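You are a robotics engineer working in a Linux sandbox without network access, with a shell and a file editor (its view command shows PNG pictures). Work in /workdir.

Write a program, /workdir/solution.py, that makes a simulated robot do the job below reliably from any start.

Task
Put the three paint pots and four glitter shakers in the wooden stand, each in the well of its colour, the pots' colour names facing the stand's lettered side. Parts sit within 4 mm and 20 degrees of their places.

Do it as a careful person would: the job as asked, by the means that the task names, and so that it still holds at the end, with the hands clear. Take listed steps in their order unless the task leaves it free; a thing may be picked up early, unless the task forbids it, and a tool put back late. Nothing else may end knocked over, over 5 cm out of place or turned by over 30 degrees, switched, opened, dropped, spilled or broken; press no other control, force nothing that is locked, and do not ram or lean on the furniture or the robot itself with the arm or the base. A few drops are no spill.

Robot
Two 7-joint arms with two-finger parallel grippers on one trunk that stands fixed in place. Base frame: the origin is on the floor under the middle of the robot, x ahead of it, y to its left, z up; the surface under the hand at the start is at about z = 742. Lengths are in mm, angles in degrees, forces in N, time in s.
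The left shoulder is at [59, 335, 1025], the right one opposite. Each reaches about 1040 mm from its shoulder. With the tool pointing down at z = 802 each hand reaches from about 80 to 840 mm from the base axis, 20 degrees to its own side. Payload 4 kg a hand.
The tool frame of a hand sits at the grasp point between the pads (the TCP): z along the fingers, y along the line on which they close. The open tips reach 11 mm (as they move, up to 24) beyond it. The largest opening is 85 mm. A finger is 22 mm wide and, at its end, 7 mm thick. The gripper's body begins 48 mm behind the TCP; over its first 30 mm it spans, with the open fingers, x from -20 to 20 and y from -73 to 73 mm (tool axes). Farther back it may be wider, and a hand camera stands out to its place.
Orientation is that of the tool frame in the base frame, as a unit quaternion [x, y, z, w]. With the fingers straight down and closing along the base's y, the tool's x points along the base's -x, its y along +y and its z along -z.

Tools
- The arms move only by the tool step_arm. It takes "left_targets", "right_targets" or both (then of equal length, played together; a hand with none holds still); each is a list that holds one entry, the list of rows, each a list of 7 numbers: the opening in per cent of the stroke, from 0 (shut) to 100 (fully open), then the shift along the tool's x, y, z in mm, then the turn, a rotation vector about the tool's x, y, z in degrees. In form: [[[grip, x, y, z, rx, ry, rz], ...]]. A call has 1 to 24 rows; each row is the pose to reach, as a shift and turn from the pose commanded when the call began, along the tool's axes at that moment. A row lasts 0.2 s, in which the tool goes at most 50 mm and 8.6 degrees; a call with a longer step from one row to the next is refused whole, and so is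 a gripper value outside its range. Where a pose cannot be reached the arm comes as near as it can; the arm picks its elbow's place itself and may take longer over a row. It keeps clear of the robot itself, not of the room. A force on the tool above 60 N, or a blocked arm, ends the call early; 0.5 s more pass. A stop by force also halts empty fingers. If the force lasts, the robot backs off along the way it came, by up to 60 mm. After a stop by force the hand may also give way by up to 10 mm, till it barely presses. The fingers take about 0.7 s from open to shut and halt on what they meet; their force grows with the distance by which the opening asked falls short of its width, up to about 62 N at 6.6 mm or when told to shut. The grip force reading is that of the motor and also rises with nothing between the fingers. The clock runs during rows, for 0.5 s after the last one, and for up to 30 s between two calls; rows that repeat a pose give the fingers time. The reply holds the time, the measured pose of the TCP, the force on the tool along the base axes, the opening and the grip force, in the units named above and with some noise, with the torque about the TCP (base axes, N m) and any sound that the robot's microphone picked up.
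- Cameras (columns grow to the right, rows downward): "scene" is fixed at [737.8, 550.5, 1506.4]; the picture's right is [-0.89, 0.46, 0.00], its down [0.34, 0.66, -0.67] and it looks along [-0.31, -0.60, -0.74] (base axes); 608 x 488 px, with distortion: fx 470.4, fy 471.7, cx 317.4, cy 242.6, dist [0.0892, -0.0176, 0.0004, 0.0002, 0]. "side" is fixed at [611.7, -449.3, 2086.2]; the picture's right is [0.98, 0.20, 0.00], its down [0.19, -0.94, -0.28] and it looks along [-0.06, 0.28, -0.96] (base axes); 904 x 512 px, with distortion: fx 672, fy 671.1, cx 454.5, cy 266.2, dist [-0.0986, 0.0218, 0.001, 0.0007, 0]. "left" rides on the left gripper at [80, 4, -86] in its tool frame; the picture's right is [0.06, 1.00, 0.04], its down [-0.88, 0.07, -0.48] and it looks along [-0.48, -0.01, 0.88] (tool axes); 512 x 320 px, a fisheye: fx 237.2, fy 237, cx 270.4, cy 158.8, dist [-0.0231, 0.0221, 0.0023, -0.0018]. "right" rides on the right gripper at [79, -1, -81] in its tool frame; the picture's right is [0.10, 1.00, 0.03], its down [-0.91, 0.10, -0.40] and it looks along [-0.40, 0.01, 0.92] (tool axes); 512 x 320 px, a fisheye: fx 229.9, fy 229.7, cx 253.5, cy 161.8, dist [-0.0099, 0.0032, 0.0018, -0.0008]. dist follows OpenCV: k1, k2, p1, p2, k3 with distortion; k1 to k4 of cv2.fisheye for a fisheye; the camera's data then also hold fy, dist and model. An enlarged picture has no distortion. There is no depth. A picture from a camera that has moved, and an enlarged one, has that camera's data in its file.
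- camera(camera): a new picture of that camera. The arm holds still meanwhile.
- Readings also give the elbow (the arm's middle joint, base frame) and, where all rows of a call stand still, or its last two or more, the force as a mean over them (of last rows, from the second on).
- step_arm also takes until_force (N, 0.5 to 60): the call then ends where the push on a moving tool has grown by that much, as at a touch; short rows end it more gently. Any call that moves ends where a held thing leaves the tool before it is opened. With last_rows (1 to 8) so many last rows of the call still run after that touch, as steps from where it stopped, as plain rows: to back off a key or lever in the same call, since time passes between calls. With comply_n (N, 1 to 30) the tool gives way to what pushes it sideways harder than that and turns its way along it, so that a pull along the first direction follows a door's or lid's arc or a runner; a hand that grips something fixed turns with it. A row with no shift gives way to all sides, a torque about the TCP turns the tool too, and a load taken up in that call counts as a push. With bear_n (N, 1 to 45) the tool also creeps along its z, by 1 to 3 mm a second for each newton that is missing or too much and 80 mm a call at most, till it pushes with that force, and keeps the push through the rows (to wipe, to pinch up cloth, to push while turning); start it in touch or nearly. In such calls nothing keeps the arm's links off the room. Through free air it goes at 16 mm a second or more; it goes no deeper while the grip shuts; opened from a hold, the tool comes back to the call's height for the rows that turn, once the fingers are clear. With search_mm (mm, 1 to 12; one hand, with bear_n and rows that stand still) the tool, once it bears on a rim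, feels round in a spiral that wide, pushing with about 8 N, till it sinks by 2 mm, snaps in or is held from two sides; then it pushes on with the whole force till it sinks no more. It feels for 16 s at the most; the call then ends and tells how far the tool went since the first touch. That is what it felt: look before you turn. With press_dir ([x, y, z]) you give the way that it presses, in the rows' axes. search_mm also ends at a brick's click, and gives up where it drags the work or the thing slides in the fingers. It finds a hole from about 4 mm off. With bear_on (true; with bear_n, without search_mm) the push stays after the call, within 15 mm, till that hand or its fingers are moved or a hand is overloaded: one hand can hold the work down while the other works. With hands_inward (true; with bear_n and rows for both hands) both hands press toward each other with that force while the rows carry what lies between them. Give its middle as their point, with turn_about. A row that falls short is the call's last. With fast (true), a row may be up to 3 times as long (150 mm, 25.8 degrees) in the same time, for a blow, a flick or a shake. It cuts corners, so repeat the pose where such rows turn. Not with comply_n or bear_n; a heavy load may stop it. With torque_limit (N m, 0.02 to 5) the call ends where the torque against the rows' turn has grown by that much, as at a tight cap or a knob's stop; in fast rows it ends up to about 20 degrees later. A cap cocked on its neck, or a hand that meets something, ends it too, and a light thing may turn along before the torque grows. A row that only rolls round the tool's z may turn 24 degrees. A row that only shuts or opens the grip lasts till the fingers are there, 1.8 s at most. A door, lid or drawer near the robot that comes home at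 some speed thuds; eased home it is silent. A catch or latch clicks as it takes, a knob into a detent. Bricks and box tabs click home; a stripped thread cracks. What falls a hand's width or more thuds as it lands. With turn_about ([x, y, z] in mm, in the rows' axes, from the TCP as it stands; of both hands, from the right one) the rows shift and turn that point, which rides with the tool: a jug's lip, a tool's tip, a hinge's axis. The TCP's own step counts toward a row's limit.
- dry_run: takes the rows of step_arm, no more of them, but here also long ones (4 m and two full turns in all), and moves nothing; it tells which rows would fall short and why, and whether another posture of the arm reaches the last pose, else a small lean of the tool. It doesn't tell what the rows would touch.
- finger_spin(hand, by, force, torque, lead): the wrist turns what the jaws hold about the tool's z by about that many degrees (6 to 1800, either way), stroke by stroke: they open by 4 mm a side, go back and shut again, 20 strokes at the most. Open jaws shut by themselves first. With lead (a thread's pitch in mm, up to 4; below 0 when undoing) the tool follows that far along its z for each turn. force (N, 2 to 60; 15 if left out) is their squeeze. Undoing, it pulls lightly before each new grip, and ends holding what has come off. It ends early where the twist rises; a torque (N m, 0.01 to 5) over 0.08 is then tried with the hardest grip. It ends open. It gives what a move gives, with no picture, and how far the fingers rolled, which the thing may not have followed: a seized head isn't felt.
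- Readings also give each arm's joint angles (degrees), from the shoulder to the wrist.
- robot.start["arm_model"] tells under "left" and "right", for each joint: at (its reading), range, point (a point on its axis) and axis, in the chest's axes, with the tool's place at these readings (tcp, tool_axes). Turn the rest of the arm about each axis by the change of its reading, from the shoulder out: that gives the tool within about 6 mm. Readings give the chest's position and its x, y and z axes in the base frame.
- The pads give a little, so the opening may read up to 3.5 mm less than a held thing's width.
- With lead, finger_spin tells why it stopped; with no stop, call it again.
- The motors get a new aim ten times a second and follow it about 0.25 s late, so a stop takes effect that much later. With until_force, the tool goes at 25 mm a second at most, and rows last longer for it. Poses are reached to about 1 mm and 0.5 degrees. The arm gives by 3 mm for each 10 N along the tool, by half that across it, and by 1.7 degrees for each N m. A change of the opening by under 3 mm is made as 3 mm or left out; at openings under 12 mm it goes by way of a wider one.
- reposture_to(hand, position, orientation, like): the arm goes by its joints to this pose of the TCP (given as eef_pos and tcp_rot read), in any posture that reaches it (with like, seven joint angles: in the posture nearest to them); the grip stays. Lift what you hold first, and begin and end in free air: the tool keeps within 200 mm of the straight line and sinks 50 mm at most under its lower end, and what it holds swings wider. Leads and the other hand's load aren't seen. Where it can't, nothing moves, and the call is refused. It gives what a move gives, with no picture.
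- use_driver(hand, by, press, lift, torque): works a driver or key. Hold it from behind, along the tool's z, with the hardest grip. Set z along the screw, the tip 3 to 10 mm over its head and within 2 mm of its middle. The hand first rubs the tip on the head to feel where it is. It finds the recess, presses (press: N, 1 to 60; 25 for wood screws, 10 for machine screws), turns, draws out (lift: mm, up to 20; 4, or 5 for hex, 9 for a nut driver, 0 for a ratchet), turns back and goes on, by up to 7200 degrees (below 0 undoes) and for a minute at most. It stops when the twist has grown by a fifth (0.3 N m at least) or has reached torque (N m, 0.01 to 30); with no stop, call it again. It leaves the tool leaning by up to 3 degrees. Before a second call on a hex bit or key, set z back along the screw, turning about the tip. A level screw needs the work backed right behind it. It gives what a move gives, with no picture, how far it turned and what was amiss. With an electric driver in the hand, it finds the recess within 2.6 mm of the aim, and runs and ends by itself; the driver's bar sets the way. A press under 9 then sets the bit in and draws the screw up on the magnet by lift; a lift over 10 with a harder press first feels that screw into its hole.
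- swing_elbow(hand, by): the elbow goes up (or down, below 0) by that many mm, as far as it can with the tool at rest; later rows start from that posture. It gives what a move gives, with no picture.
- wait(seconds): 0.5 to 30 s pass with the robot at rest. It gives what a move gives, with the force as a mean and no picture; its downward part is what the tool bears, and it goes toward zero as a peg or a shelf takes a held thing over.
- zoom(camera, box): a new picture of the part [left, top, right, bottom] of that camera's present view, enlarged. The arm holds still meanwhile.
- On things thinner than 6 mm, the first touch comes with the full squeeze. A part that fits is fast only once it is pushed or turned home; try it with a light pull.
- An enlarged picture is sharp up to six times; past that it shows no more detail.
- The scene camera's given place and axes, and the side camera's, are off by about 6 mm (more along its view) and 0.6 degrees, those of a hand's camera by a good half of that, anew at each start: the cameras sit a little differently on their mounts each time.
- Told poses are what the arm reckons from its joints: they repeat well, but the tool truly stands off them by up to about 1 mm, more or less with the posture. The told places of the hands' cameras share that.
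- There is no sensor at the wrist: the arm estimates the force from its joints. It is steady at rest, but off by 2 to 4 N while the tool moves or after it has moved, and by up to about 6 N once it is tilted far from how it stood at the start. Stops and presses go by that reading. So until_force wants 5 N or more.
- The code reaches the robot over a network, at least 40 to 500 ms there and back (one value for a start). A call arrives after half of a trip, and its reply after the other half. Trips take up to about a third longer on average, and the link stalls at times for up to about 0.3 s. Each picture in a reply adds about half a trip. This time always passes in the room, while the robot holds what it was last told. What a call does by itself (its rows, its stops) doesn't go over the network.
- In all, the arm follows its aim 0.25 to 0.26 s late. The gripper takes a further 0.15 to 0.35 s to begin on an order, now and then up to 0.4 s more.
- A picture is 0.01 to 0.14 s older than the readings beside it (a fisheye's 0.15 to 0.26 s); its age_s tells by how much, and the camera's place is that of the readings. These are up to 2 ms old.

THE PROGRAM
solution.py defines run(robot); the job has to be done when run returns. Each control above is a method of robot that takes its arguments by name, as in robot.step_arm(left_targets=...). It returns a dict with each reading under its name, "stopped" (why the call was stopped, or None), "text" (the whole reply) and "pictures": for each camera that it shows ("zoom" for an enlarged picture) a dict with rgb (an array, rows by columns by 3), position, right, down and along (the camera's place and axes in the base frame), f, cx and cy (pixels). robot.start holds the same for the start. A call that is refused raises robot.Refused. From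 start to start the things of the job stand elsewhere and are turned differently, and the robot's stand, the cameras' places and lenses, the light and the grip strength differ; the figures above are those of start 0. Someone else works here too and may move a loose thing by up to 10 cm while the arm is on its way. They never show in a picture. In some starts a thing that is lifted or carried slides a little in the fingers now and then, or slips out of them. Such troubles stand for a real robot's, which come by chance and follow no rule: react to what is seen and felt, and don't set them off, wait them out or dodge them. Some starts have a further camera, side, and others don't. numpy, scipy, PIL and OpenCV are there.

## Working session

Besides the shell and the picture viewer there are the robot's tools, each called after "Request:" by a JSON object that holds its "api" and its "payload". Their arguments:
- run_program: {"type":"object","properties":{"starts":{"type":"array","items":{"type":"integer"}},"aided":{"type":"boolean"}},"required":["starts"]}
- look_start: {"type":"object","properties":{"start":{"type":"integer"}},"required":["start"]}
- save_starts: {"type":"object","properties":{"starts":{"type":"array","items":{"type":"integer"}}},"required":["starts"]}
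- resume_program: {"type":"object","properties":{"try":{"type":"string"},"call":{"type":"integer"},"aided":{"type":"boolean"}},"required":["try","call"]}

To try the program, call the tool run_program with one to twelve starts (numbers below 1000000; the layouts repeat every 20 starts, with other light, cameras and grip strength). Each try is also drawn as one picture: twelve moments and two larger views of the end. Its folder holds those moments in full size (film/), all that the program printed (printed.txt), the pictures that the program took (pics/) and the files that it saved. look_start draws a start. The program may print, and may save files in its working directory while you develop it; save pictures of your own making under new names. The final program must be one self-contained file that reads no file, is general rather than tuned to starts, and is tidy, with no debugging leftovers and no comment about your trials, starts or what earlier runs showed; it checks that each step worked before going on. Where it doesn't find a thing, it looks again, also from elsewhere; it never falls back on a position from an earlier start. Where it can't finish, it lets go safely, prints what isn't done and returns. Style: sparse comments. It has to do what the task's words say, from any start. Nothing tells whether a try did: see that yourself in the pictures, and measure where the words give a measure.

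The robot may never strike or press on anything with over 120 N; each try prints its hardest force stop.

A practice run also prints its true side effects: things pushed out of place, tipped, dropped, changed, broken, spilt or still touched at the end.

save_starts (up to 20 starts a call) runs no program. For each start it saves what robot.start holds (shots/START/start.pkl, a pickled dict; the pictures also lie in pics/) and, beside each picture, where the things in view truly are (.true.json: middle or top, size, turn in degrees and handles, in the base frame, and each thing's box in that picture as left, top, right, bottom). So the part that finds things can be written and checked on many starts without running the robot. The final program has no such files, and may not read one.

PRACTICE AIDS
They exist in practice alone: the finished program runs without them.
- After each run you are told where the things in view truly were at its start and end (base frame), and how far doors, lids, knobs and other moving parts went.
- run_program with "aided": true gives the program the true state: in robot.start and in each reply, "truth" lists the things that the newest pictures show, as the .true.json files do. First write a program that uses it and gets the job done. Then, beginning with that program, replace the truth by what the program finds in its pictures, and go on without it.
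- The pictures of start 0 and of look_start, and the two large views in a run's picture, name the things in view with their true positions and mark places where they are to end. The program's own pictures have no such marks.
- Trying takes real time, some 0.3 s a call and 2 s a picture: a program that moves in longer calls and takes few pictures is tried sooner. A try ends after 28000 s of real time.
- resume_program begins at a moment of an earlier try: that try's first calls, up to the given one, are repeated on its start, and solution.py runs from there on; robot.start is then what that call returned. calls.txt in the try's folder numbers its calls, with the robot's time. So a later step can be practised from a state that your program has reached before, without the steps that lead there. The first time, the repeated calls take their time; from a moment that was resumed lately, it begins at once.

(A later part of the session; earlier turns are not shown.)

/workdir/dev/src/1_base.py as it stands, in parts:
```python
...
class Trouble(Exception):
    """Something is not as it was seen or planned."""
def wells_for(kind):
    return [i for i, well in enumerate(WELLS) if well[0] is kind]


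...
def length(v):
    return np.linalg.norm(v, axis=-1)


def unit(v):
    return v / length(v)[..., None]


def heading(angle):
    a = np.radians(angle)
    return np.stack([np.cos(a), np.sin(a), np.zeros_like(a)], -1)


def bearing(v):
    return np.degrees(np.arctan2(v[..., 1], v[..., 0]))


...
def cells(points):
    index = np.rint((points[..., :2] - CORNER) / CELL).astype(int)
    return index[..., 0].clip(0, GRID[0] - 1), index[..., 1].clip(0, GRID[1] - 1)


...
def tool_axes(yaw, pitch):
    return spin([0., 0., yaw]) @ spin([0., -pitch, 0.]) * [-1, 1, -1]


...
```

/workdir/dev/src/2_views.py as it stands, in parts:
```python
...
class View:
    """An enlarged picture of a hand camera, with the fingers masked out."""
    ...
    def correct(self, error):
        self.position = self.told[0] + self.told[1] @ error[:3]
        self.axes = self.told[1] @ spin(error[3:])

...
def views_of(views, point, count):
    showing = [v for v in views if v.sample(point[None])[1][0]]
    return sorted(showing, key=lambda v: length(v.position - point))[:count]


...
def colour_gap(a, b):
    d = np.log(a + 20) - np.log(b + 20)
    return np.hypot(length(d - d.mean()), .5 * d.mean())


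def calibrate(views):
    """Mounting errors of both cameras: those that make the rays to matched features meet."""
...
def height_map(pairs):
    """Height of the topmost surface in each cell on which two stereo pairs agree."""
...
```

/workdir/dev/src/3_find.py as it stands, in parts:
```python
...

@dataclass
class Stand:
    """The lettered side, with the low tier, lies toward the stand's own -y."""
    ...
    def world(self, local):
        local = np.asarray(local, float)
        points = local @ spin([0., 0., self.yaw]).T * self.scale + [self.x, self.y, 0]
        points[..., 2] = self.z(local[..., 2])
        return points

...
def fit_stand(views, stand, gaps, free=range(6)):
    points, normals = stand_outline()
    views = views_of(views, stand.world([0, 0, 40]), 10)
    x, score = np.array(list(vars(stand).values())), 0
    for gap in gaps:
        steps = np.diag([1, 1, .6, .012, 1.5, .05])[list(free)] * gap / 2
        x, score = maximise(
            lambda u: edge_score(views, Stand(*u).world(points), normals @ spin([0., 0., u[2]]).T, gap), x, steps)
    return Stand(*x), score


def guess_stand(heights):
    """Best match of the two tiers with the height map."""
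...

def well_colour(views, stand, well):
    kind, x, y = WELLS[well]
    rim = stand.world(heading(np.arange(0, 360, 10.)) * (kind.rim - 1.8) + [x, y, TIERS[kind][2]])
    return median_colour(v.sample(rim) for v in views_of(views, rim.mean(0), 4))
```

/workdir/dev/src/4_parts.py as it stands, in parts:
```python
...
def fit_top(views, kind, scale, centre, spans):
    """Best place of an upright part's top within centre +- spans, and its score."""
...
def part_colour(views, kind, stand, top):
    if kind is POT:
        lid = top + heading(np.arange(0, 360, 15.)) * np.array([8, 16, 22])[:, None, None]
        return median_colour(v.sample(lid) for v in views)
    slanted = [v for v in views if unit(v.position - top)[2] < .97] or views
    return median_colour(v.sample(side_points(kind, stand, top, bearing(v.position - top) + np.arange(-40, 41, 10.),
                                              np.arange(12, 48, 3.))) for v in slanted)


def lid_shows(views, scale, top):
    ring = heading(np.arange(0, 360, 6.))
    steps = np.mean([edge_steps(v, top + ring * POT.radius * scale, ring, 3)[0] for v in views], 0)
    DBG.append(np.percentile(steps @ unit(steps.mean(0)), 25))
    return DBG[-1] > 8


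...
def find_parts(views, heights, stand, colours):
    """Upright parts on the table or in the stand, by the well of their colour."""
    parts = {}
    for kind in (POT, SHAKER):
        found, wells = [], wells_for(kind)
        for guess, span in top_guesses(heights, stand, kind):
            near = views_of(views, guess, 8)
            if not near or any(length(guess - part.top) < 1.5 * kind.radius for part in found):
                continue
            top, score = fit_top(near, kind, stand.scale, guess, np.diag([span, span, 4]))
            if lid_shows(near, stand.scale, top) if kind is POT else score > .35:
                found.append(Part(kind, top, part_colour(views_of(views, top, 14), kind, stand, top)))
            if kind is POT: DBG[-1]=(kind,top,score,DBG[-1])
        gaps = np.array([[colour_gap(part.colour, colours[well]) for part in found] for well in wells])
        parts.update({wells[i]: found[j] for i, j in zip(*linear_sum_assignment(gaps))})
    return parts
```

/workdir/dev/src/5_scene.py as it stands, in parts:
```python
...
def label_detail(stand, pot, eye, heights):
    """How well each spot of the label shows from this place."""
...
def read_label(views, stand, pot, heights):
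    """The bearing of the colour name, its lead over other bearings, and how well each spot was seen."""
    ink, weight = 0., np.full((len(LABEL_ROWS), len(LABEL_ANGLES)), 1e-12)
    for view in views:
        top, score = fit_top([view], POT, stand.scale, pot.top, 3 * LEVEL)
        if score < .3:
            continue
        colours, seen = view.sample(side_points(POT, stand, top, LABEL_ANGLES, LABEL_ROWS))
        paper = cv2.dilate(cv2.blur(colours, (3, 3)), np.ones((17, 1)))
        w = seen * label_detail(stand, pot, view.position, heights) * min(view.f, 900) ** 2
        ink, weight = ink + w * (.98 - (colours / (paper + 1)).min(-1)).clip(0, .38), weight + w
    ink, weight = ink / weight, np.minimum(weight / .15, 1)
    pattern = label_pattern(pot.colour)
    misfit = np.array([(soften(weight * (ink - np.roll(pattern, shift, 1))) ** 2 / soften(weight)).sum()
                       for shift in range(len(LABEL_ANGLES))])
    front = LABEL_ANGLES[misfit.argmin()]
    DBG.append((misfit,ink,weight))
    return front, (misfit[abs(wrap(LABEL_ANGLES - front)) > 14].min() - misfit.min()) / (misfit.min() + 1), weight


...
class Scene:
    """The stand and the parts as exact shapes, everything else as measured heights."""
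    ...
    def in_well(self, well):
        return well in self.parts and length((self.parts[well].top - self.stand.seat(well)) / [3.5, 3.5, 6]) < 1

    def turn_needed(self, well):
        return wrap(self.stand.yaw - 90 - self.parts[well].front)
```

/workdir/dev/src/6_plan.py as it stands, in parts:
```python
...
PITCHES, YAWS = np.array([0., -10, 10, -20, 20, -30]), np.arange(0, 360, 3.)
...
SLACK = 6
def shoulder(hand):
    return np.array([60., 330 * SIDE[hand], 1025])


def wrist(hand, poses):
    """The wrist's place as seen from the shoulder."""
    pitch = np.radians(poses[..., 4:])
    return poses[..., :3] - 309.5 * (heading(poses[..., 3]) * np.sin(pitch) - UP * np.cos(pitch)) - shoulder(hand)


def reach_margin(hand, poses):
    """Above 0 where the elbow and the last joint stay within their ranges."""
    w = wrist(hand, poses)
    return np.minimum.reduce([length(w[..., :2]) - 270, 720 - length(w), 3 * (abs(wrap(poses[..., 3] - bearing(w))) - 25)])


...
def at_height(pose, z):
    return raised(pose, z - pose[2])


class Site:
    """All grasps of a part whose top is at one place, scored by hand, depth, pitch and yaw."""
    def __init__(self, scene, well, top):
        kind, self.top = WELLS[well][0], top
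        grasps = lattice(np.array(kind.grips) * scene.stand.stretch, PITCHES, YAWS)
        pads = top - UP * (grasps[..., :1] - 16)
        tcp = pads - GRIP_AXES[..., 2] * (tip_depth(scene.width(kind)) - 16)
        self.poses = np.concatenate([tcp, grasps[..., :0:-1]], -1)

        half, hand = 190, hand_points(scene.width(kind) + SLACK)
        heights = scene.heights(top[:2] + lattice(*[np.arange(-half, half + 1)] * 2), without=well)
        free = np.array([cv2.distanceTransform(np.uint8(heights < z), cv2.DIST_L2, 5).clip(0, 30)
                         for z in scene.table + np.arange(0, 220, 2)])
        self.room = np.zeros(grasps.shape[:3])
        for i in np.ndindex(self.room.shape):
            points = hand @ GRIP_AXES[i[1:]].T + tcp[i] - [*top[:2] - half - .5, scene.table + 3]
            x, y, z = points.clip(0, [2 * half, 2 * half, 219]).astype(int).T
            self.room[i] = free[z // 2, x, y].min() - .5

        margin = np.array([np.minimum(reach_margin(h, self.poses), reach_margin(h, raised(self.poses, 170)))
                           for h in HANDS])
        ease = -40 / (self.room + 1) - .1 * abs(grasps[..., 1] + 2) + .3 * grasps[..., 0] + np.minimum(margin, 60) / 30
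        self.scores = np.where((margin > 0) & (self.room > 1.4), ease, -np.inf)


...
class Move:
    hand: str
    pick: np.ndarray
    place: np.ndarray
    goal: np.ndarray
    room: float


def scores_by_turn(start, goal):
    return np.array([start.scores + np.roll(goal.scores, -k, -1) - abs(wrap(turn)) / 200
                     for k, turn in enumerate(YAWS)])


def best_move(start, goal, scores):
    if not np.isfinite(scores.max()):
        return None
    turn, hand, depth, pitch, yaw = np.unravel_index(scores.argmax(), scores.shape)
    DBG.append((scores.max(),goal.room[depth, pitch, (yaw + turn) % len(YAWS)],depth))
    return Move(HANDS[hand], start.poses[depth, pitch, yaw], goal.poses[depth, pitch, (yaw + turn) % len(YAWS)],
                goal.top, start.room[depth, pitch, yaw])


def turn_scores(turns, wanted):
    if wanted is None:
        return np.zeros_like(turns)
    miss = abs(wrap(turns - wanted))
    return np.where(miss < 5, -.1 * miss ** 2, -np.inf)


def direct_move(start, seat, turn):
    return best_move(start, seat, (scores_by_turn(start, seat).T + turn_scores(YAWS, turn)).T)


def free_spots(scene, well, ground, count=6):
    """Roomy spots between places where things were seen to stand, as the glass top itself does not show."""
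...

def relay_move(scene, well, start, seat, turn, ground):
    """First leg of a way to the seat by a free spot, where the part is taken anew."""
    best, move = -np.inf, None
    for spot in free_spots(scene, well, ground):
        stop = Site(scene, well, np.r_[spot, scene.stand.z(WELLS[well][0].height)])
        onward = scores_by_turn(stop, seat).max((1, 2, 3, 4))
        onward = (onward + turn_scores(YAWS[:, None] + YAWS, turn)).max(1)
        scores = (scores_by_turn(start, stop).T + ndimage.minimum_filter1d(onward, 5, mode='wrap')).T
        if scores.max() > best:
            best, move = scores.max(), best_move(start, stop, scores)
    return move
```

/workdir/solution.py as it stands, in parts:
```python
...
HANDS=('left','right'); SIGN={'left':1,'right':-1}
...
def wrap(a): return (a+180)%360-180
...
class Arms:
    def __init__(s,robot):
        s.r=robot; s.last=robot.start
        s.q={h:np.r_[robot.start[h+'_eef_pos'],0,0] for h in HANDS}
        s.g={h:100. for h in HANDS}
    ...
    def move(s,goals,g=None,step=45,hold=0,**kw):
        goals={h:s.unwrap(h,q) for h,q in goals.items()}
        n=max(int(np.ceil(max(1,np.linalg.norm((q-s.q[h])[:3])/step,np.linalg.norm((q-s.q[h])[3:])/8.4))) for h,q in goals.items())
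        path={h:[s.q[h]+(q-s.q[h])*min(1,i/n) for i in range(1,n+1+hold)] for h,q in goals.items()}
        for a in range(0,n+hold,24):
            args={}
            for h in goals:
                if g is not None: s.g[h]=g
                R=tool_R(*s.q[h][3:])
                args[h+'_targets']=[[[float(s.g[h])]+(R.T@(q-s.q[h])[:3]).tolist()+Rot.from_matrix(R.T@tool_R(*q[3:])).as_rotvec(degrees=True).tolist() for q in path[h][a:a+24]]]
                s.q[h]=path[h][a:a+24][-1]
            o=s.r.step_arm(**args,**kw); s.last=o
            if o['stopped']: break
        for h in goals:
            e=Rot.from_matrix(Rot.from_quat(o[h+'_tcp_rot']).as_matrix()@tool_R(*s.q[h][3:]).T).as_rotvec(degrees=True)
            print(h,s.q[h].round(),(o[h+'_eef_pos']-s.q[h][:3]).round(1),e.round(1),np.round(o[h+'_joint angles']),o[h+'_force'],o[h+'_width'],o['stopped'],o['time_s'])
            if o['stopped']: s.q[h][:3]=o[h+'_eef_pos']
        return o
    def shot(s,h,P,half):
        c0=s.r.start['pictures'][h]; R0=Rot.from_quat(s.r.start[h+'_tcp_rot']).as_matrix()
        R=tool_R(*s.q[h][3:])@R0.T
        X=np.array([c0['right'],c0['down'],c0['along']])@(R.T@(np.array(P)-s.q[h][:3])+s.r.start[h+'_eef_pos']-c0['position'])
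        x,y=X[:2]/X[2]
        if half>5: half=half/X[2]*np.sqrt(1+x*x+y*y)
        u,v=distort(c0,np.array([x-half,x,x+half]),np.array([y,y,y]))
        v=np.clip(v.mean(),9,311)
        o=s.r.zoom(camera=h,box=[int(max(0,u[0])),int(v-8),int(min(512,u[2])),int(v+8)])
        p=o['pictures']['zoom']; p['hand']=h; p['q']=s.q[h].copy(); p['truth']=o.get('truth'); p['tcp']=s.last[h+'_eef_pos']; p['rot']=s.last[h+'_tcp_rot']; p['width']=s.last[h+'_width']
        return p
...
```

```bash
cd /workdir/dev; python3 - <<'E'
f='src/3_find.py'; s=open(f).read()
s=s.replace("    views = views_of(views, stand.world([0, 0, 40]), 10)\n","")
s=s.replace('''def well_colour(''','''def find_stand(views, heights, last):
    if last:
        stand, score = fit_stand(views_of(views, last.world([0, 0, 40]), 10), last, (4, 1.5), range(3))
        if score > STAND_FITS:
            return stand
    guess = guess_stand(heights)
    stand, score = fit_stand(views_of(views, guess.world([0, 0, 40]), 10), guess, (6, 3, 1.5))
    if score < STAND_FITS:
        raise Trouble('the stand was not found')
    return stand


def well_colour(''').replace("@dataclass\nclass Stand","STAND_FITS = .37\n\n\n@dataclass\nclass Stand"); open(f,'w').write(s)
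f='src/4_parts.py'; s=open(f).read()
s=s.replace('''    DBG.append(np.percentile(steps @ unit(steps.mean(0)), 25))
    return DBG[-1] > 8''','''    return np.percentile(steps @ unit(steps.mean(0)), 25) > 8''').replace("            if kind is POT: DBG[-1]=(kind,top,score,DBG[-1])\n",""); open(f,'w').write(s)
f='src/5_scene.py'; s=open(f).read()
s=s.replace("    DBG.append((misfit,ink,weight))\n",""); open(f,'w').write(s)
f='src/6_plan.py'; s=open(f).read()
s=s.replace("ease = -40 / (self.room + 1) - .1 * abs(grasps[..., 1] + 2) + .3 * grasps[..., 0] + np.minimum(margin, 60) / 30","""cost = (40 / (self.room + 1) + (grasps[..., 1] + 2) ** 2 / 150 + .5 * (grasps[0, ..., 0] - grasps[..., 0])
                + np.maximum(60 - margin, 0) / 30)""").replace("), ease, -np.inf)","), -cost, -np.inf)")
s=s.replace("    room: float\n","    room: float\n    score: float\n").replace("goal.top, start.room[depth, pitch, yaw])","goal.top, start.room[depth, pitch, yaw], scores.max())")
s=s.replace("    DBG.append((scores.max(),goal.room[depth, pitch, (yaw + turn) % len(YAWS)],depth))\n","").replace("    if not np.isfinite(scores.max()):\n        return None\n","")
s=s[:s.index("def relay_move")]+'''def relay_moves(scene, well, start, seat, turn, ground):
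    """First legs of ways to the seat by a free spot, where the part is taken anew."""
    for spot in free_spots(scene, well, ground):
        stop = Site(scene, well, np.r_[spot, scene.stand.z(WELLS[well][0].height)])
        onward = scores_by_turn(stop, seat).max((1, 2, 3, 4))
        onward = (onward + turn_scores(YAWS[:, None] + YAWS, turn)).max(1)
        onward = ndimage.minimum_filter1d(onward, 3, mode='wrap') - 5
        yield best_move(start, stop, (scores_by_turn(start, stop).T + onward).T)


'''
open(f,'w').write(s)
E
cat > src/7_arms.py <<'E'
# ---------------------------------------------------------------- the arms

CAMERA = np.array([80., 0, -83])


def camera_pose(eye, yaw, pitch):
    return np.r_[eye - tool_axes(yaw, pitch) @ CAMERA, yaw, pitch]


def route(hand, start, goal, shares):
    """Poses along the straight line, bent outward where it would pass close to the shoulder."""
    poses = start + np.outer(shares, goal - start)
    out = wrist(hand, poses)[:, :2]
    least = np.interp(shares, [0, 1], [min(length(wrist(hand, p)[:2]), 420) for p in (start, goal)])
    if length(goal[:2] - start[:2]) > 150:
        poses[:, :2] += unit(out) * np.maximum(least - length(out), 0)[:, None]
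    return poses


class Arms:
    def __init__(self, robot):
        self.robot, self.state = robot, robot.start
        self.opening = dict.fromkeys(HANDS, 85.)
        self.mounts = None

    def axes(self, hand):
        return Rotation.from_quat(self.state[hand + '_tcp_rot']).as_matrix()

    def pose(self, hand):
        _, y, z = self.axes(hand).T
        yaw = bearing(y) - 90
        return np.r_[self.state[hand + '_eef_pos'], yaw, np.degrees(np.arctan2(z @ heading(yaw), -z[2]))]

    def width(self, hand):
        return self.state[hand + '_width']

    def joints(self, hand):
        return self.state[hand + '_joint angles']

    def miss(self, hand, goal):
        d = goal - self.pose(hand)
        return max(length(d[:3]), length(wrap(d[3:])))

    def unwound(self, hand, goal):
        """The same pose, with its yaw counted the way round that keeps the last joint in range."""
        now = self.pose(hand)
        swing = wrap(bearing(wrist(hand, goal)) - bearing(wrist(hand, now)))
        middle = now[3] + swing + SIDE[hand] * self.joints(hand)[6]
        return np.r_[goal[:3], middle + wrap(goal[3] - middle), goal[4]]

    def rows(self, hand, poses):
        axes, place = self.axes(hand), self.pose(hand)[:3]
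        return [[min(self.opening[hand] / .85, 100), *((pose[:3] - place) @ axes),
                 *Rotation.from_matrix(axes.T @ tool_axes(*pose[3:])).as_rotvec(degrees=True)] for pose in poses]

    def play(self, rows, **options):
        targets = {hand + '_targets': [np.array(rows[hand], float).tolist()] for hand in rows}
        self.state = self.robot.step_arm(**targets, **options)
        return self.state['stopped']

    def move(self, goals, step=40):
        """Moves one or both hands through free air, easing in and out."""
        ends = {hand: (self.pose(hand), self.unwound(hand, np.array(goal, float))) for hand, goal in goals.items()}
        for count in itertools.count(1):
            speeds = np.minimum(np.minimum(np.arange(count), np.arange(count)[::-1]) + 1, 3)
            shares = np.r_[0, speeds.cumsum() / speeds.sum()]
            paths = {hand: route(hand, *ends[hand], shares) for hand in ends}
            steps = np.diff(list(paths.values()), axis=1)
            if length(steps[..., :3]).max() <= step and length(steps[..., 3:]).max() <= 7.5:
                break
        for first in range(1, count + 1, 24):
            stretch = {hand: path[first:first + 24] for hand, path in paths.items()}
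            if self.play({hand: self.rows(hand, poses) for hand, poses in stretch.items()}):
                raise Trouble(f'a move was stopped: {self.state["stopped"]}')
            if any(self.miss(hand, poses[-1]) > 9 for hand, poses in stretch.items()):
                raise Trouble('an arm fell short of its pose')

    def settle(self, hand, goal):
        for _ in range(3):
            if self.miss(hand, goal) > .6:
                self.move({hand: goal}, step=10)

    def lower(self, hand, z, step=10, force=8):
        """Goes straight down to this height; True if it touched something on the way."""
        start = self.pose(hand)
        count = int(abs(z - start[2]) / step) + 1
        path = np.linspace(start, at_height(start, z), count + 1)
        return any(self.play({hand: self.rows(hand, path[first:first + 24])}, until_force=force)
                   for first in range(1, count + 1, 24))

    def rise(self, hand, z, step=30):
        if self.pose(hand)[2] < z - 2:
            self.move({hand: at_height(self.pose(hand), z)}, step)

    def grip(self, hand, opening):
        self.opening[hand] = opening
        self.play({hand: [[min(opening / .85, 100), 0, 0, 0, 0, 0, 0]] * 2})

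    def feel_in(self, hand):
        self.play({hand: [[0] * 7] * 2}, bear_n=8, search_mm=5, press_dir=(-UP @ self.axes(hand)).tolist())

    def elbow_drifted(self, hand):
        return abs(self.joints(hand)[2]) > 35

    def park(self, hand):
        """Takes the hand up and aside, with the elbow straight up."""
        goal = np.array([470, 500 * SIDE[hand], 1060, 100 * SIDE[hand], 0.])
        try:
            self.rise(hand, 1000)
            self.move({hand: goal})
        except Trouble:
            pass
        if self.elbow_drifted(hand) or self.miss(hand, goal) > 9:
            swing = bearing(wrist(hand, goal))
            self.state = self.robot.reposture_to(
                hand=hand, position=goal[:3].tolist(),
                orientation=Rotation.from_matrix(tool_axes(*goal[3:])).as_quat().tolist(),
                like=[-swing * SIDE[hand], 30, 0, 80, 0, 70, wrap(SIDE[hand] * (180 + swing - goal[3]))])

    def look(self, hand, point, half):
        """An enlarged picture around this point; half is the tangent of half its field."""
        start = self.robot.start
        camera = start['pictures'][hand]
        as_at_start = Rotation.from_quat(start[hand + '_tcp_rot']).apply((point - self.pose(hand)[:3]) @ self.axes(hand))
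        ray = as_at_start + start[hand + '_eef_pos'] - camera['position']
        x, y, depth = (ray @ camera[axis] for axis in ('right', 'down', 'along'))
        spots = np.c_[x / depth + np.array([-half, 0, half]), np.full(3, y / depth + 1e-6)]
        angle = np.arctan(length(spots))
        bent = angle * np.polyval([*camera['dist'][::-1], 1], angle ** 2)
        u, v = (unit(spots) * bent[:, None] * [camera['f'], camera['fy']] + [camera['cx'], camera['cy']]).T
        rows, columns = camera['rgb'].shape[:2]
        v = int(np.clip(v.mean(), 9, rows - 9))
        box = [int(np.clip(u[0], 0, columns - 40)), v - 8, int(np.clip(u[2], 40, columns)), v + 8]
        picture = self.robot.zoom(camera=hand, box=box)['pictures']['zoom']
        view = View(picture, hand, self.pose(hand)[:3], self.axes(hand), self.width(hand))
        if self.mounts:
            view.correct(self.mounts[hand])
        return view


E
cat > src/8_job.py <<'E'
# ---------------------------------------------------------------- the job

# camera x, y, yaw and pitch for the left hand; the right hand mirrors each row of three in reverse
SURVEY = [(390, 90, 70, 0), (385, 260, 50, -14), (390, 430, 75, -8), (565, 440, 250, 0), (565, 270, 280, 12),
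          (565, 100, 230, -15), (735, 100, 165, -20), (745, 270, 180, -12), (735, 440, 200, -20)]
SURVEY_HEIGHT = 1140
# the middle pot leaves the least room for the fingers, and shakers would stand in the way of all pots
ORDER = (0, 2, 1, 3, 4, 5, 6)
ROUNDS = 7
TURN_TOLERANCE = 11


class Job:
    def __init__(self, robot):
        self.robot, self.arms = robot, Arms(robot)
        self.scene = self.colours = self.working = None
        self.ground = []

    # ---- looking

    def survey(self, attempt):
        arms, pairs = self.arms, []
        self.withdraw()
        shift = heading(140. * attempt) * 18 * (attempt > 0)
        for i, left in enumerate(SURVEY):
            stations = {'left': np.array(left), 'right': np.array(SURVEY[i // 3 * 3 + 2 - i % 3]) * [1, -1, -1, 1]}
            pair = {hand: [] for hand in HANDS}
            for side in (-14, 14):
                eyes = {hand: np.r_[s[:2], SURVEY_HEIGHT] + shift + [side, side * (-1) ** i, 0] for hand, s in stations.items()}
                arms.move({hand: camera_pose(eyes[hand], *stations[hand][2:]) for hand in HANDS})
                for hand in HANDS:
                    pair[hand].append(arms.look(hand, eyes[hand] + heading(1. * stations[hand][2]) * 20 - UP * 360, .88))
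            pairs += pair.values()
        views = [view for pair in pairs for view in pair]
        arms.mounts = arms.mounts or calibrate(views)
        for view in views:
            view.correct(arms.mounts[view.hand])
        self.withdraw()
        heights = height_map(pairs)
        stand = find_stand(views, heights, self.scene and self.scene.stand)
        self.colours = self.colours or [well_colour(views, stand, well) for well in range(len(WELLS))]
        self.scene = Scene(views, heights, stand, find_parts(views, heights, stand, self.colours))
        self.ground += [part.top[:2] for part in self.scene.parts.values()] + [stand.seat(well)[:2] for well in ORDER]

    def spot(self, hand, kind, top, spans):
        """Where a part's top is, from a close picture; None if it is not within the spans."""
        eye = self.arms.pose(hand)[:3] + self.arms.axes(hand) @ CAMERA
        view = self.arms.look(hand, top, (kind.radius + 30) / length(top - eye))
        view.free[:] = 1
        top, score = fit_top([view], kind, self.scene.stand.scale, top, spans)
        return top if score > .42 else None

    def label_viewpoint(self, pot, weight, heights):
        """The hand and pose that would show most of what is still unseen of a label."""
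        best = (.03, None, None)
        for yaw, (distance, pitch) in itertools.product(np.arange(0, 360, 15.), ((215, 0), (215, 15), (150, -12))):
            eye = np.r_[pot.top[:2], self.travel_height() + 80 - 1.3 * pitch] - heading(yaw) * distance
            pose = camera_pose(eye, yaw, pitch)
            hands = [h for h in HANDS if reach_margin(h, pose) > 0 and length(wrist(h, pose)[:2]) > 320]
            if hands:
                hand = self.working if self.working in hands else hands[0]
                gain = (np.minimum(label_detail(self.scene.stand, pot, eye, heights) * 2e6, 1) * (1 - weight)).mean()
                best = max(best, (gain * (1.5 if hand == self.working else 1), hand, pose), key=lambda option: option[0])
        return best[1:]

    def find_front(self, pot, views):
        """Looks at a pot from more sides until its label is read; False if it stays in doubt."""
        stand, heights = self.scene.stand, self.scene.heights()
        pot.front, lead, weight = read_label(views, stand, pot, heights)
        for _ in range(4):
            hand, pose = self.label_viewpoint(pot, weight, heights) if lead < 1.2 else (None, None)
            if not hand:
                break
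            self.travel(hand, pose, 85)
            views = views + [self.arms.look(hand, pot.top - 25 * UP, .2)]
            pot.front, lead, weight = read_label(views, stand, pot, heights)
        return lead > .3

    def follow_stand(self, hand):
        old = self.scene.stand
        view = self.arms.look(hand, np.r_[self.arms.pose(hand)[:2], old.top], .8)
        new, score = fit_stand([view], old, (4, 1.5), range(3))
        if score < STAND_FITS or max(length(new.seat(well) - old.seat(well)) for well in ORDER) > 9:
            raise Trouble('the stand is not where it was')
        self.scene.stand = replace(old, x=.6 * new.x + .4 * old.x, y=.6 * new.y + .4 * old.y, yaw=.6 * new.yaw + .4 * old.yaw)

    # ---- moving

    def travel_height(self):
        return self.scene.table + 205

    def withdraw(self):
        for hand in sorted(HANDS, key=lambda h: h != self.working):
            self.arms.park(hand)
            self.arms.opening[hand] = 85
        self.working = None

    def travel(self, hand, pose, opening):
        if self.working not in (None, hand) or self.arms.elbow_drifted(hand):
            self.arms.park(self.working or hand)
        self.working = hand
        self.arms.rise(hand, self.travel_height())
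        self.arms.opening[hand] = opening
        self.arms.move({hand: pose})

    def carry_height(self, well, start, goal, hang):
        """Lowest tool height at which the part, even after a slide, and the hand pass over everything."""
        heights = self.scene.heights(without=well)
        track = np.ones(GRID, np.uint8)
        track[cells(route(self.working, start, self.arms.unwound(self.working, goal), np.linspace(0, 1, 100)))] = 0
        distance = cv2.distanceTransform(track, cv2.DIST_L2, 5) * CELL
        below = max(heights[distance < WELLS[well][0].radius + 25].max(), self.scene.table + 25)
        return max(below + hang + 35, heights[distance < 125].max() + 20)

    def take(self, well, move):
        """Grips a part where it stands; returns where its top is from the tool."""
        arms, hand, part = self.arms, move.hand, self.scene.parts[well]
        width = self.scene.width(part.kind)
        self.travel(hand, at_height(move.pick, self.travel_height()), width + SLACK + np.clip(move.room - 3, 0, 10))
        arms.settle(hand, at_height(move.pick, self.travel_height()))
        top = part.top
        for gap in (60, 0):
            top = self.spot(hand, part.kind, top, 7 * LEVEL)
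            if top is None or length(top - part.top) > 7:
                raise Trouble(f'the {part.kind.name} is not where it was')
            if not gap:
                arms.settle(hand, at_height(move.pick + np.r_[top - part.top, 0, 0], arms.pose(hand)[2]))
            if arms.lower(hand, move.pick[2] + gap):
                raise Trouble('the hand met something on its way down')
        part.top = top
        arms.grip(hand, 0)
        if abs(arms.width(hand) - width) > 5:
            arms.grip(hand, width + SLACK)
            raise Trouble(f'the fingers did not close on the {part.kind.name}')
        return (top - arms.pose(hand)[:3]) @ arms.axes(hand) * [1, 0, 1]

    def check_hold(self, kind, hold):
        """Where the held part's top is from the tool now, as it may slide down."""
        arms, hand = self.arms, self.working
        if arms.width(hand) < self.scene.width(kind) - 6:
            raise Trouble(f'the {kind.name} slipped out')
        place, axes = arms.pose(hand)[:3], arms.axes(hand)
        top = self.spot(hand, kind, place + axes @ hold - 10 * UP, [16 * UP, 2.5 * axes[:, 1]])
        return hold if top is None else hold + (top - place - axes @ hold) * UP @ axes

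    def set_down(self, kind, hold, pose, goal):
        """Lowers the held part until it stands with its top at the goal."""
        arms, hand = self.arms, self.working
        offset = tool_axes(*pose[3:]) @ hold
        pose = np.r_[goal - offset, pose[3:]]
        for gap, step in ((38, 10), (-30, 4)):
            if arms.pose(hand)[2] > pose[2] + gap:
                arms.settle(hand, at_height(pose, arms.pose(hand)[2]))
                if arms.lower(hand, pose[2] + gap, step, force=7):
                    break
        else:
            raise Trouble(f'the {kind.name} found nothing to stand on')
        for attempt in range(3):
            hold = self.check_hold(kind, hold)
            high = arms.pose(hand)[2] + (arms.axes(hand) @ hold)[2] - goal[2]
            if high < kind.floor / 3 + 4:
                return
            if attempt == 0:
                arms.lower(hand, arms.pose(hand)[2] - high - 4, 3, force=6)
            elif attempt == 1 and high < 32:
                arms.feel_in(hand)
        raise Trouble(f'the {kind.name} did not go down')

    def carry(self, well, hold, pose, goal):
        arms, hand, kind = self.arms, self.working, WELLS[well][0]
        hang = kind.height * self.scene.stand.stretch - (arms.axes(hand) @ hold)[2]
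        height = self.carry_height(well, arms.pose(hand), pose, hang)
        to_seat = length(goal - self.scene.stand.seat(well)) < 5
        arms.rise(hand, height, step=20)
        hold = self.check_hold(kind, hold)
        arms.move({hand: at_height(pose, height)}, step=30)
        hold = self.check_hold(kind, hold)
        if to_seat:
            self.follow_stand(hand)
            goal = self.scene.stand.seat(well)
        self.set_down(kind, hold, pose, goal)
        return goal

    def transfer(self, well, move):
        arms, hand, part = self.arms, move.hand, self.scene.parts[well]
        width = self.scene.width(part.kind)
        hold = self.take(well, move)
        try:
            goal = self.carry(well, hold, move.place, move.goal)
        except (Trouble, self.robot.Refused):
            if arms.width(hand) > width - 6:
                self.carry(well, hold, move.pick, part.top)
            raise
        finally:
            arms.grip(hand, width + SLACK)
        arms.rise(hand, arms.pose(hand)[2] + 60, step=15)
        top = self.spot(hand, part.kind, goal, 7 * LEVEL)
        if top is None or length(top - goal) > 3.5:
            raise Trouble(f'the {part.kind.name} does not stand where it was put')
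        part.top = top

    # ---- the order of work

    def is_done(self, well):
        scene = self.scene
        return scene.in_well(well) and (WELLS[well][0] is SHAKER or scene.parts[well].front is not None
                                        and abs(scene.turn_needed(well)) < TURN_TOLERANCE)

    def put_away(self, well):
        scene, part = self.scene, self.scene.parts[well]
        views = views_of(scene.views, part.top, 16)
        for leg in range(5):
            sure = part.kind is SHAKER or self.find_front(part, views)
            if self.is_done(well) or leg == 4:
                return
            start, seat = Site(scene, well, part.top), Site(scene, well, scene.stand.seat(well))
            turn = scene.turn_needed(well) if part.kind is POT else None
            moves = [direct_move(start, seat, turn)] if sure or leg % 2 else []
            if not moves or moves[0].score <= (-np.inf if leg else -20):
                moves += relay_moves(scene, well, start, seat, turn, self.ground)
            moves = [move for move in moves if np.isfinite(move.score)]
            if not moves:
                return
            self.transfer(well, max(moves, key=lambda move: move.score))
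            views = []

    def run(self):
        undone = ORDER
        for attempt in range(ROUNDS):
            try:
                self.survey(attempt)
                for well in ORDER:
                    if well in self.scene.parts:
                        self.put_away(well)
                undone = [well for well in ORDER if not self.is_done(well)]
                if not undone:
                    break
            except (Trouble, self.robot.Refused) as reason:
                print(f'Looking again: {reason}')
        self.withdraw()
        for well in undone:
            kind = WELLS[well][0]
            print(f'Not done: the {kind.name} for well {wells_for(kind).index(well) + 1} from the left of its row.')


def run(robot):
    Job(robot).run()
E
cat > hook.py <<'E'


# ======== development hook
import sys, pickle, time, traceback
np.set_printoptions(suppress=True, linewidth=220, precision=1)
_T = {}; _D = {'pics': []}; _LOG = []; _TAG = ['', None]
def _log(*a): _LOG.append(' '.join(f'{x:.2f}' if isinstance(x, (float, np.floating)) else str(x) for x in a))
def _items(): return {n: t for n, t in _T.items() if n.startswith('pot of') or n.endswith('shaker')}
def _near(top):
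    I = _items()
    if not I or top is None: return None, None, None
    n = min(I, key=lambda n: length(top[:2] - I[n]['centre'][:2])); t = I[n]
    return n, top - np.r_[t['centre'][:2], t['foot_top_z'][1] + 3 * ('pot' in n)], t
def _wrap(owner, name, after, before=None):
    f = owner[name] if isinstance(owner, dict) else getattr(owner, name)
    def g(*a, **k):
        if before: before(*a, **k)
        r = f(*a, **k)
        if after: after(r, *a, **k)
        return r
    owner.__setitem__(name, g) if isinstance(owner, dict) else setattr(owner, name, g)
def _play(r, s, rows, **k):
    for h in rows: _log('   ', sys._getframe(2).f_code.co_name, h[0], len(rows[h]), s.pose(h), np.round(s.joints(h)).astype(int), np.array(s.state[h + '_force']), s.width(h), s.state['time_s'], r or '')
    if 'search_mm' in k or (r and 'until_force' not in k): _log('EVENT', s.state['text'][:400].replace('\n', ' | '))
_wrap(Arms, 'play', _play)
def _look(v, s, hand, point, half):
    p = _D['pics'][-1]; p.update(hand=hand, tcp=s.state[hand + '_eef_pos'], rot=s.state[hand + '_tcp_rot'], width=s.width(hand), tag=sys._getframe(2).f_code.co_name, name=_TAG[1], t=s.state['time_s'])
_wrap(Arms, 'look', _look)
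def _fit(r, views, *a):
    if sys._getframe(2).f_code.co_name == 'spot': _log('  SPOT', sys._getframe(3).f_code.co_name, len(_D['pics']) - 1, r[0], r[1], *_near(r[0])[:2])
_wrap(globals(), 'fit_top', _fit)
def _stand(r, *a):
    t = _T.get('paint stand'); s = r[0]
    _log('  STAND', len(_D['pics']) - 1, np.array(list(vars(s).values())) * [1, 1, 1, 100, 1, 100], r[1], t and np.array([s.x - t['centre'][0], s.y - t['centre'][1], wrap(s.yaw - t['yaw']), s.top - t['foot_top_z'][1]]))
_wrap(globals(), 'fit_stand', _stand)
_wrap(globals(), 'find_parts', lambda r, v, h, s, c: [_log('  PART', w, p.top, p.colour, colour_gap(p.colour, c[w]), *_near(p.top)[:2]) for w, p in sorted(r.items())])
def _label(r, views, stand, pot, h):
    t = _near(pot.top)[2]; _log('  LABEL', len(views), r[0], r[1], r[2].mean(), 'need', wrap(stand.yaw - 90 - r[0]), 'err', t and wrap(r[0] - t['yaw'] + 90))
_wrap(globals(), 'read_label', _label)
def _tr(s, well, m): _TAG[1] = _near(s.scene.parts[well].top)[0]; _log('MOVE', well, _TAG[1], m)
_wrap(Job, 'transfer', None, _tr)
class _Robot:
    def __init__(s, r): s.r = r; s.see(r.start)
    def __getattr__(s, n): return getattr(s.r, n)
    def see(s, o):
        for t in o.get('truth') or []:
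            n = t['name']
            if n in _T and 'cap' not in n and 'lid' not in n and n != _TAG[1] and length(np.array(t['centre']) - _T[n]['centre']) > 5: _log('EVENT moved', n, _T[n]['centre'], t['centre'])
            _T[n] = t
    def zoom(s, **k):
        o = s.r.zoom(**k); s.see(o); p = {a: b for a, b in o['pictures']['zoom'].items() if a != 'rgb'}; p['truth'] = o.get('truth'); _D['pics'].append(p); return o
    def reposture_to(s, **k):
        o = s.r.reposture_to(**k); _log('    reposture', k['hand'], o[k['hand'] + '_joint angles'], o['stopped']); return o
_print = print
def print(*a): _log('EVENT print', *a); _print(*a)
def run(robot):
    job = Job(_Robot(robot)); t = time.time()
    try: job.run()
    except Exception: _log('EVENT', traceback.format_exc()); raise
    finally:
        _log('END', job.arms.state['time_s'], time.time() - t, [(w, _near(p.top)[0]) for w, p in sorted(job.scene.parts.items())] if job.scene else '')
        open('log.txt', 'w').write('\n'.join(_LOG) + '\n'); pickle.dump(_D, open('d.pkl', 'wb'))
E
cat > build.sh <<'E'
cd /workdir; if [ "$1" = final ]; then cat dev/src/*.py > solution.py; else cat dev/src/*.py dev/hook.py $1 > solution.py; fi; python3 -c "import solution" && wc -l solution.py; rm -rf __pycache__
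E
sh build.sh
```

```text
1105 solution.py
```

Request:
{"api": "run_program", "payload": {"starts": [111,103], "aided": true}}

```text
start 111: the program ran to its end; ended at 1119 s after 593 calls; force stops 0; side effects: none; picture: runs/009_start111/film.png
truly, at the start (base frame, mm): paint stand middle [511.0, -38.0, 716.0], turned -99.0 degrees; pot of red paint middle [356.0, -262.0, 716.0], turned 113.0 degrees; pot of white paint middle [660.0, 272.0, 716.0], turned 67.0 degrees; pot of purple paint middle [390.0, 117.0, 716.0], turned 55.0 degrees; pink glitter shaker middle [366.0, -80.0, 729.0], turned 171.0 degrees; gold glitter shaker middle [576.0, 248.0, 729.0], turned 25.0 degrees; teal glitter shaker middle [440.0, -226.0, 729.0], turned 94.0 degrees; black glitter shaker middle [486.0, 413.0, 729.0], turned -85.0 degrees; wooden stirring stick middle [587.0, 139.0, 768.0], turned 14.0 degrees; bottle cap middle [537.0, -331.0, 803.0], turned -84.0 degrees; bottle cap middle [586.0, -276.0, 803.0], turned -68.0 degrees; brush jar middle [600.0, 131.0, 751.0], turned 6.0 degrees; bottle cap middle [616.0, -174.0, 803.0], turned -99.0 degrees; pot lid middle [390.0, 117.0, 737.0], turned 55.0 degrees; bottle cap middle [626.0, -363.0, 803.0], turned -32.0 degrees; bottle of yellow paint middle [537.0, -331.0, 751.0], turned -84.0 degrees
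truly, at the end (base frame, mm): paint stand middle [508.0, -34.0, 716.0], turned -101.0 degrees; pot of red paint middle [496.0, 41.0, 724.0], turned -102.0 degrees; pot of white paint middle [481.0, -29.0, 724.0], turned -102.0 degrees; pot of purple paint middle [467.0, -99.0, 724.0], turned -101.0 degrees; pink glitter shaker middle [555.0, 38.0, 754.0], turned -150.0 degrees; gold glitter shaker middle [545.0, -14.0, 754.0], turned 25.0 degrees; teal glitter shaker middle [536.0, -65.0, 754.0], turned 93.0 degrees; black glitter shaker middle [525.0, -119.0, 754.0], turned -85.0 degrees; bottle cap middle [537.0, -331.0, 803.0], turned -84.0 degrees; bottle cap middle [626.0, -363.0, 803.0], turned -32.0 degrees; bottle cap middle [586.0, -276.0, 803.0], turned -68.0 degrees; turntable plate middle [631.0, -488.0, 739.0], turned to -0.0 degrees (shut 0.0, open 360.0); bottle of yellow paint middle [537.0, -331.0, 751.0], turned -84.0 degrees; bottle of blue paint middle [626.0, -363.0, 751.0], turned -32.0 degrees; used-up paint tub middle [571.0, -611.0, 706.0], turned 23.0 degrees; painting rag middle [596.0, 579.0, 694.0], its own corners [[520.0, 469.0, 693.0], [594.0, 591.0, 696.0], [677.0, 668.0, 694.0], [505.0, 648.0, 694.0]], 79% lying open
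truly, parts that move: turntable plate turns from 0 (shut) to 360 (open) degrees: -0 at the start, -0 to -0 on the way, -0 at the end
Looking again: the pot does not stand where it was put
Looking again: the stand is not where it was
Looking again: the stand is not where it was

start 103: the program ran to its end; ended at 659 s after 449 calls; force stops 0; side effects: none; picture: runs/009_start103/film.png
truly, at the start (base frame, mm): paint stand middle [564.0, -121.0, 769.0], turned -87.0 degrees; pot of red paint middle [354.0, -307.0, 769.0], turned -107.0 degrees; pot of white paint middle [371.0, -437.0, 769.0], turned -167.0 degrees; pot of purple paint middle [619.0, 363.0, 769.0], turned 11.0 degrees; gold glitter shaker middle [494.0, -307.0, 783.0], turned -42.0 degrees; teal glitter shaker middle [548.0, -489.0, 783.0], turned 53.0 degrees; pink glitter shaker middle [571.0, 218.0, 783.0], turned 53.0 degrees; black glitter shaker middle [718.0, 235.0, 783.0], turned -167.0 degrees; bottle cap middle [538.0, -410.0, 861.0], turned -38.0 degrees; wooden stirring stick middle [548.0, 94.0, 819.0], turned 22.0 degrees; bottle cap middle [622.0, -353.0, 861.0], turned -69.0 degrees; pot lid middle [371.0, -437.0, 791.0], turned -167.0 degrees; bottle of yellow paint middle [538.0, -410.0, 805.0], turned -38.0 degrees; brush jar middle [562.0, 88.0, 802.0], turned 14.0 degrees; pot lid middle [354.0, -307.0, 791.0], turned -107.0 degrees; bottle cap middle [650.0, -282.0, 861.0], turned -142.0 degrees
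truly, at the end (base frame, mm): paint stand middle [564.0, -121.0, 769.0], turned -87.0 degrees; pot of red paint middle [354.0, -307.0, 769.0], turned -107.0 degrees; pot of white paint middle [371.0, -437.0, 769.0], turned -167.0 degrees; pot of purple paint middle [619.0, 363.0, 769.0], turned 11.0 degrees; gold glitter shaker middle [494.0, -307.0, 783.0], turned -42.0 degrees; teal glitter shaker middle [548.0, -489.0, 783.0], turned 53.0 degrees; pink glitter shaker middle [571.0, 218.0, 783.0], turned 53.0 degrees; black glitter shaker middle [718.0, 235.0, 783.0], turned -167.0 degrees; bottle cap middle [538.0, -410.0, 861.0], turned -38.0 degrees; bottle of yellow paint middle [538.0, -410.0, 805.0], turned -38.0 degrees; bottle cap middle [622.0, -353.0, 861.0], turned -69.0 degrees; pot lid middle [371.0, -437.0, 791.0], turned -167.0 degrees; turntable plate middle [600.0, -613.0, 793.0], turned to -0.0 degrees (shut 0.0, open 360.0); bottle cap middle [697.0, -383.0, 861.0], turned -70.0 degrees; pot lid middle [619.0, 363.0, 791.0], turned 11.0 degrees; bottle of orange paint middle [622.0, -353.0, 805.0], turned -69.0 degrees
truly, parts that move: turntable plate turns from 0 (shut) to 360 (open) degrees: -0 at the start, -0 to -0 on the way, -0 at the end
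Looking again: an arm fell short of its pose
Looking again: an arm fell short of its pose
Looking again: an arm fell short of its pose
Looking again: an arm fell short of its pose
Looking again: an arm fell short of its pose
Looking again: an arm fell short of its pose
Looking again: an arm fell short of its pose
Not done: the pot for well 1 from the left of its row.
Not done: the pot for well 3 from the left of its row.
Not done: the pot for well 2 from the left of its row.
Not done: the shaker for well 1 from the left of its row.
Not done: the shaker for well 2 from the left of its row.
Not done: the shaker for well 3 from the left of its row.
Not done: the shaker for well 4 from the left of its row.
```

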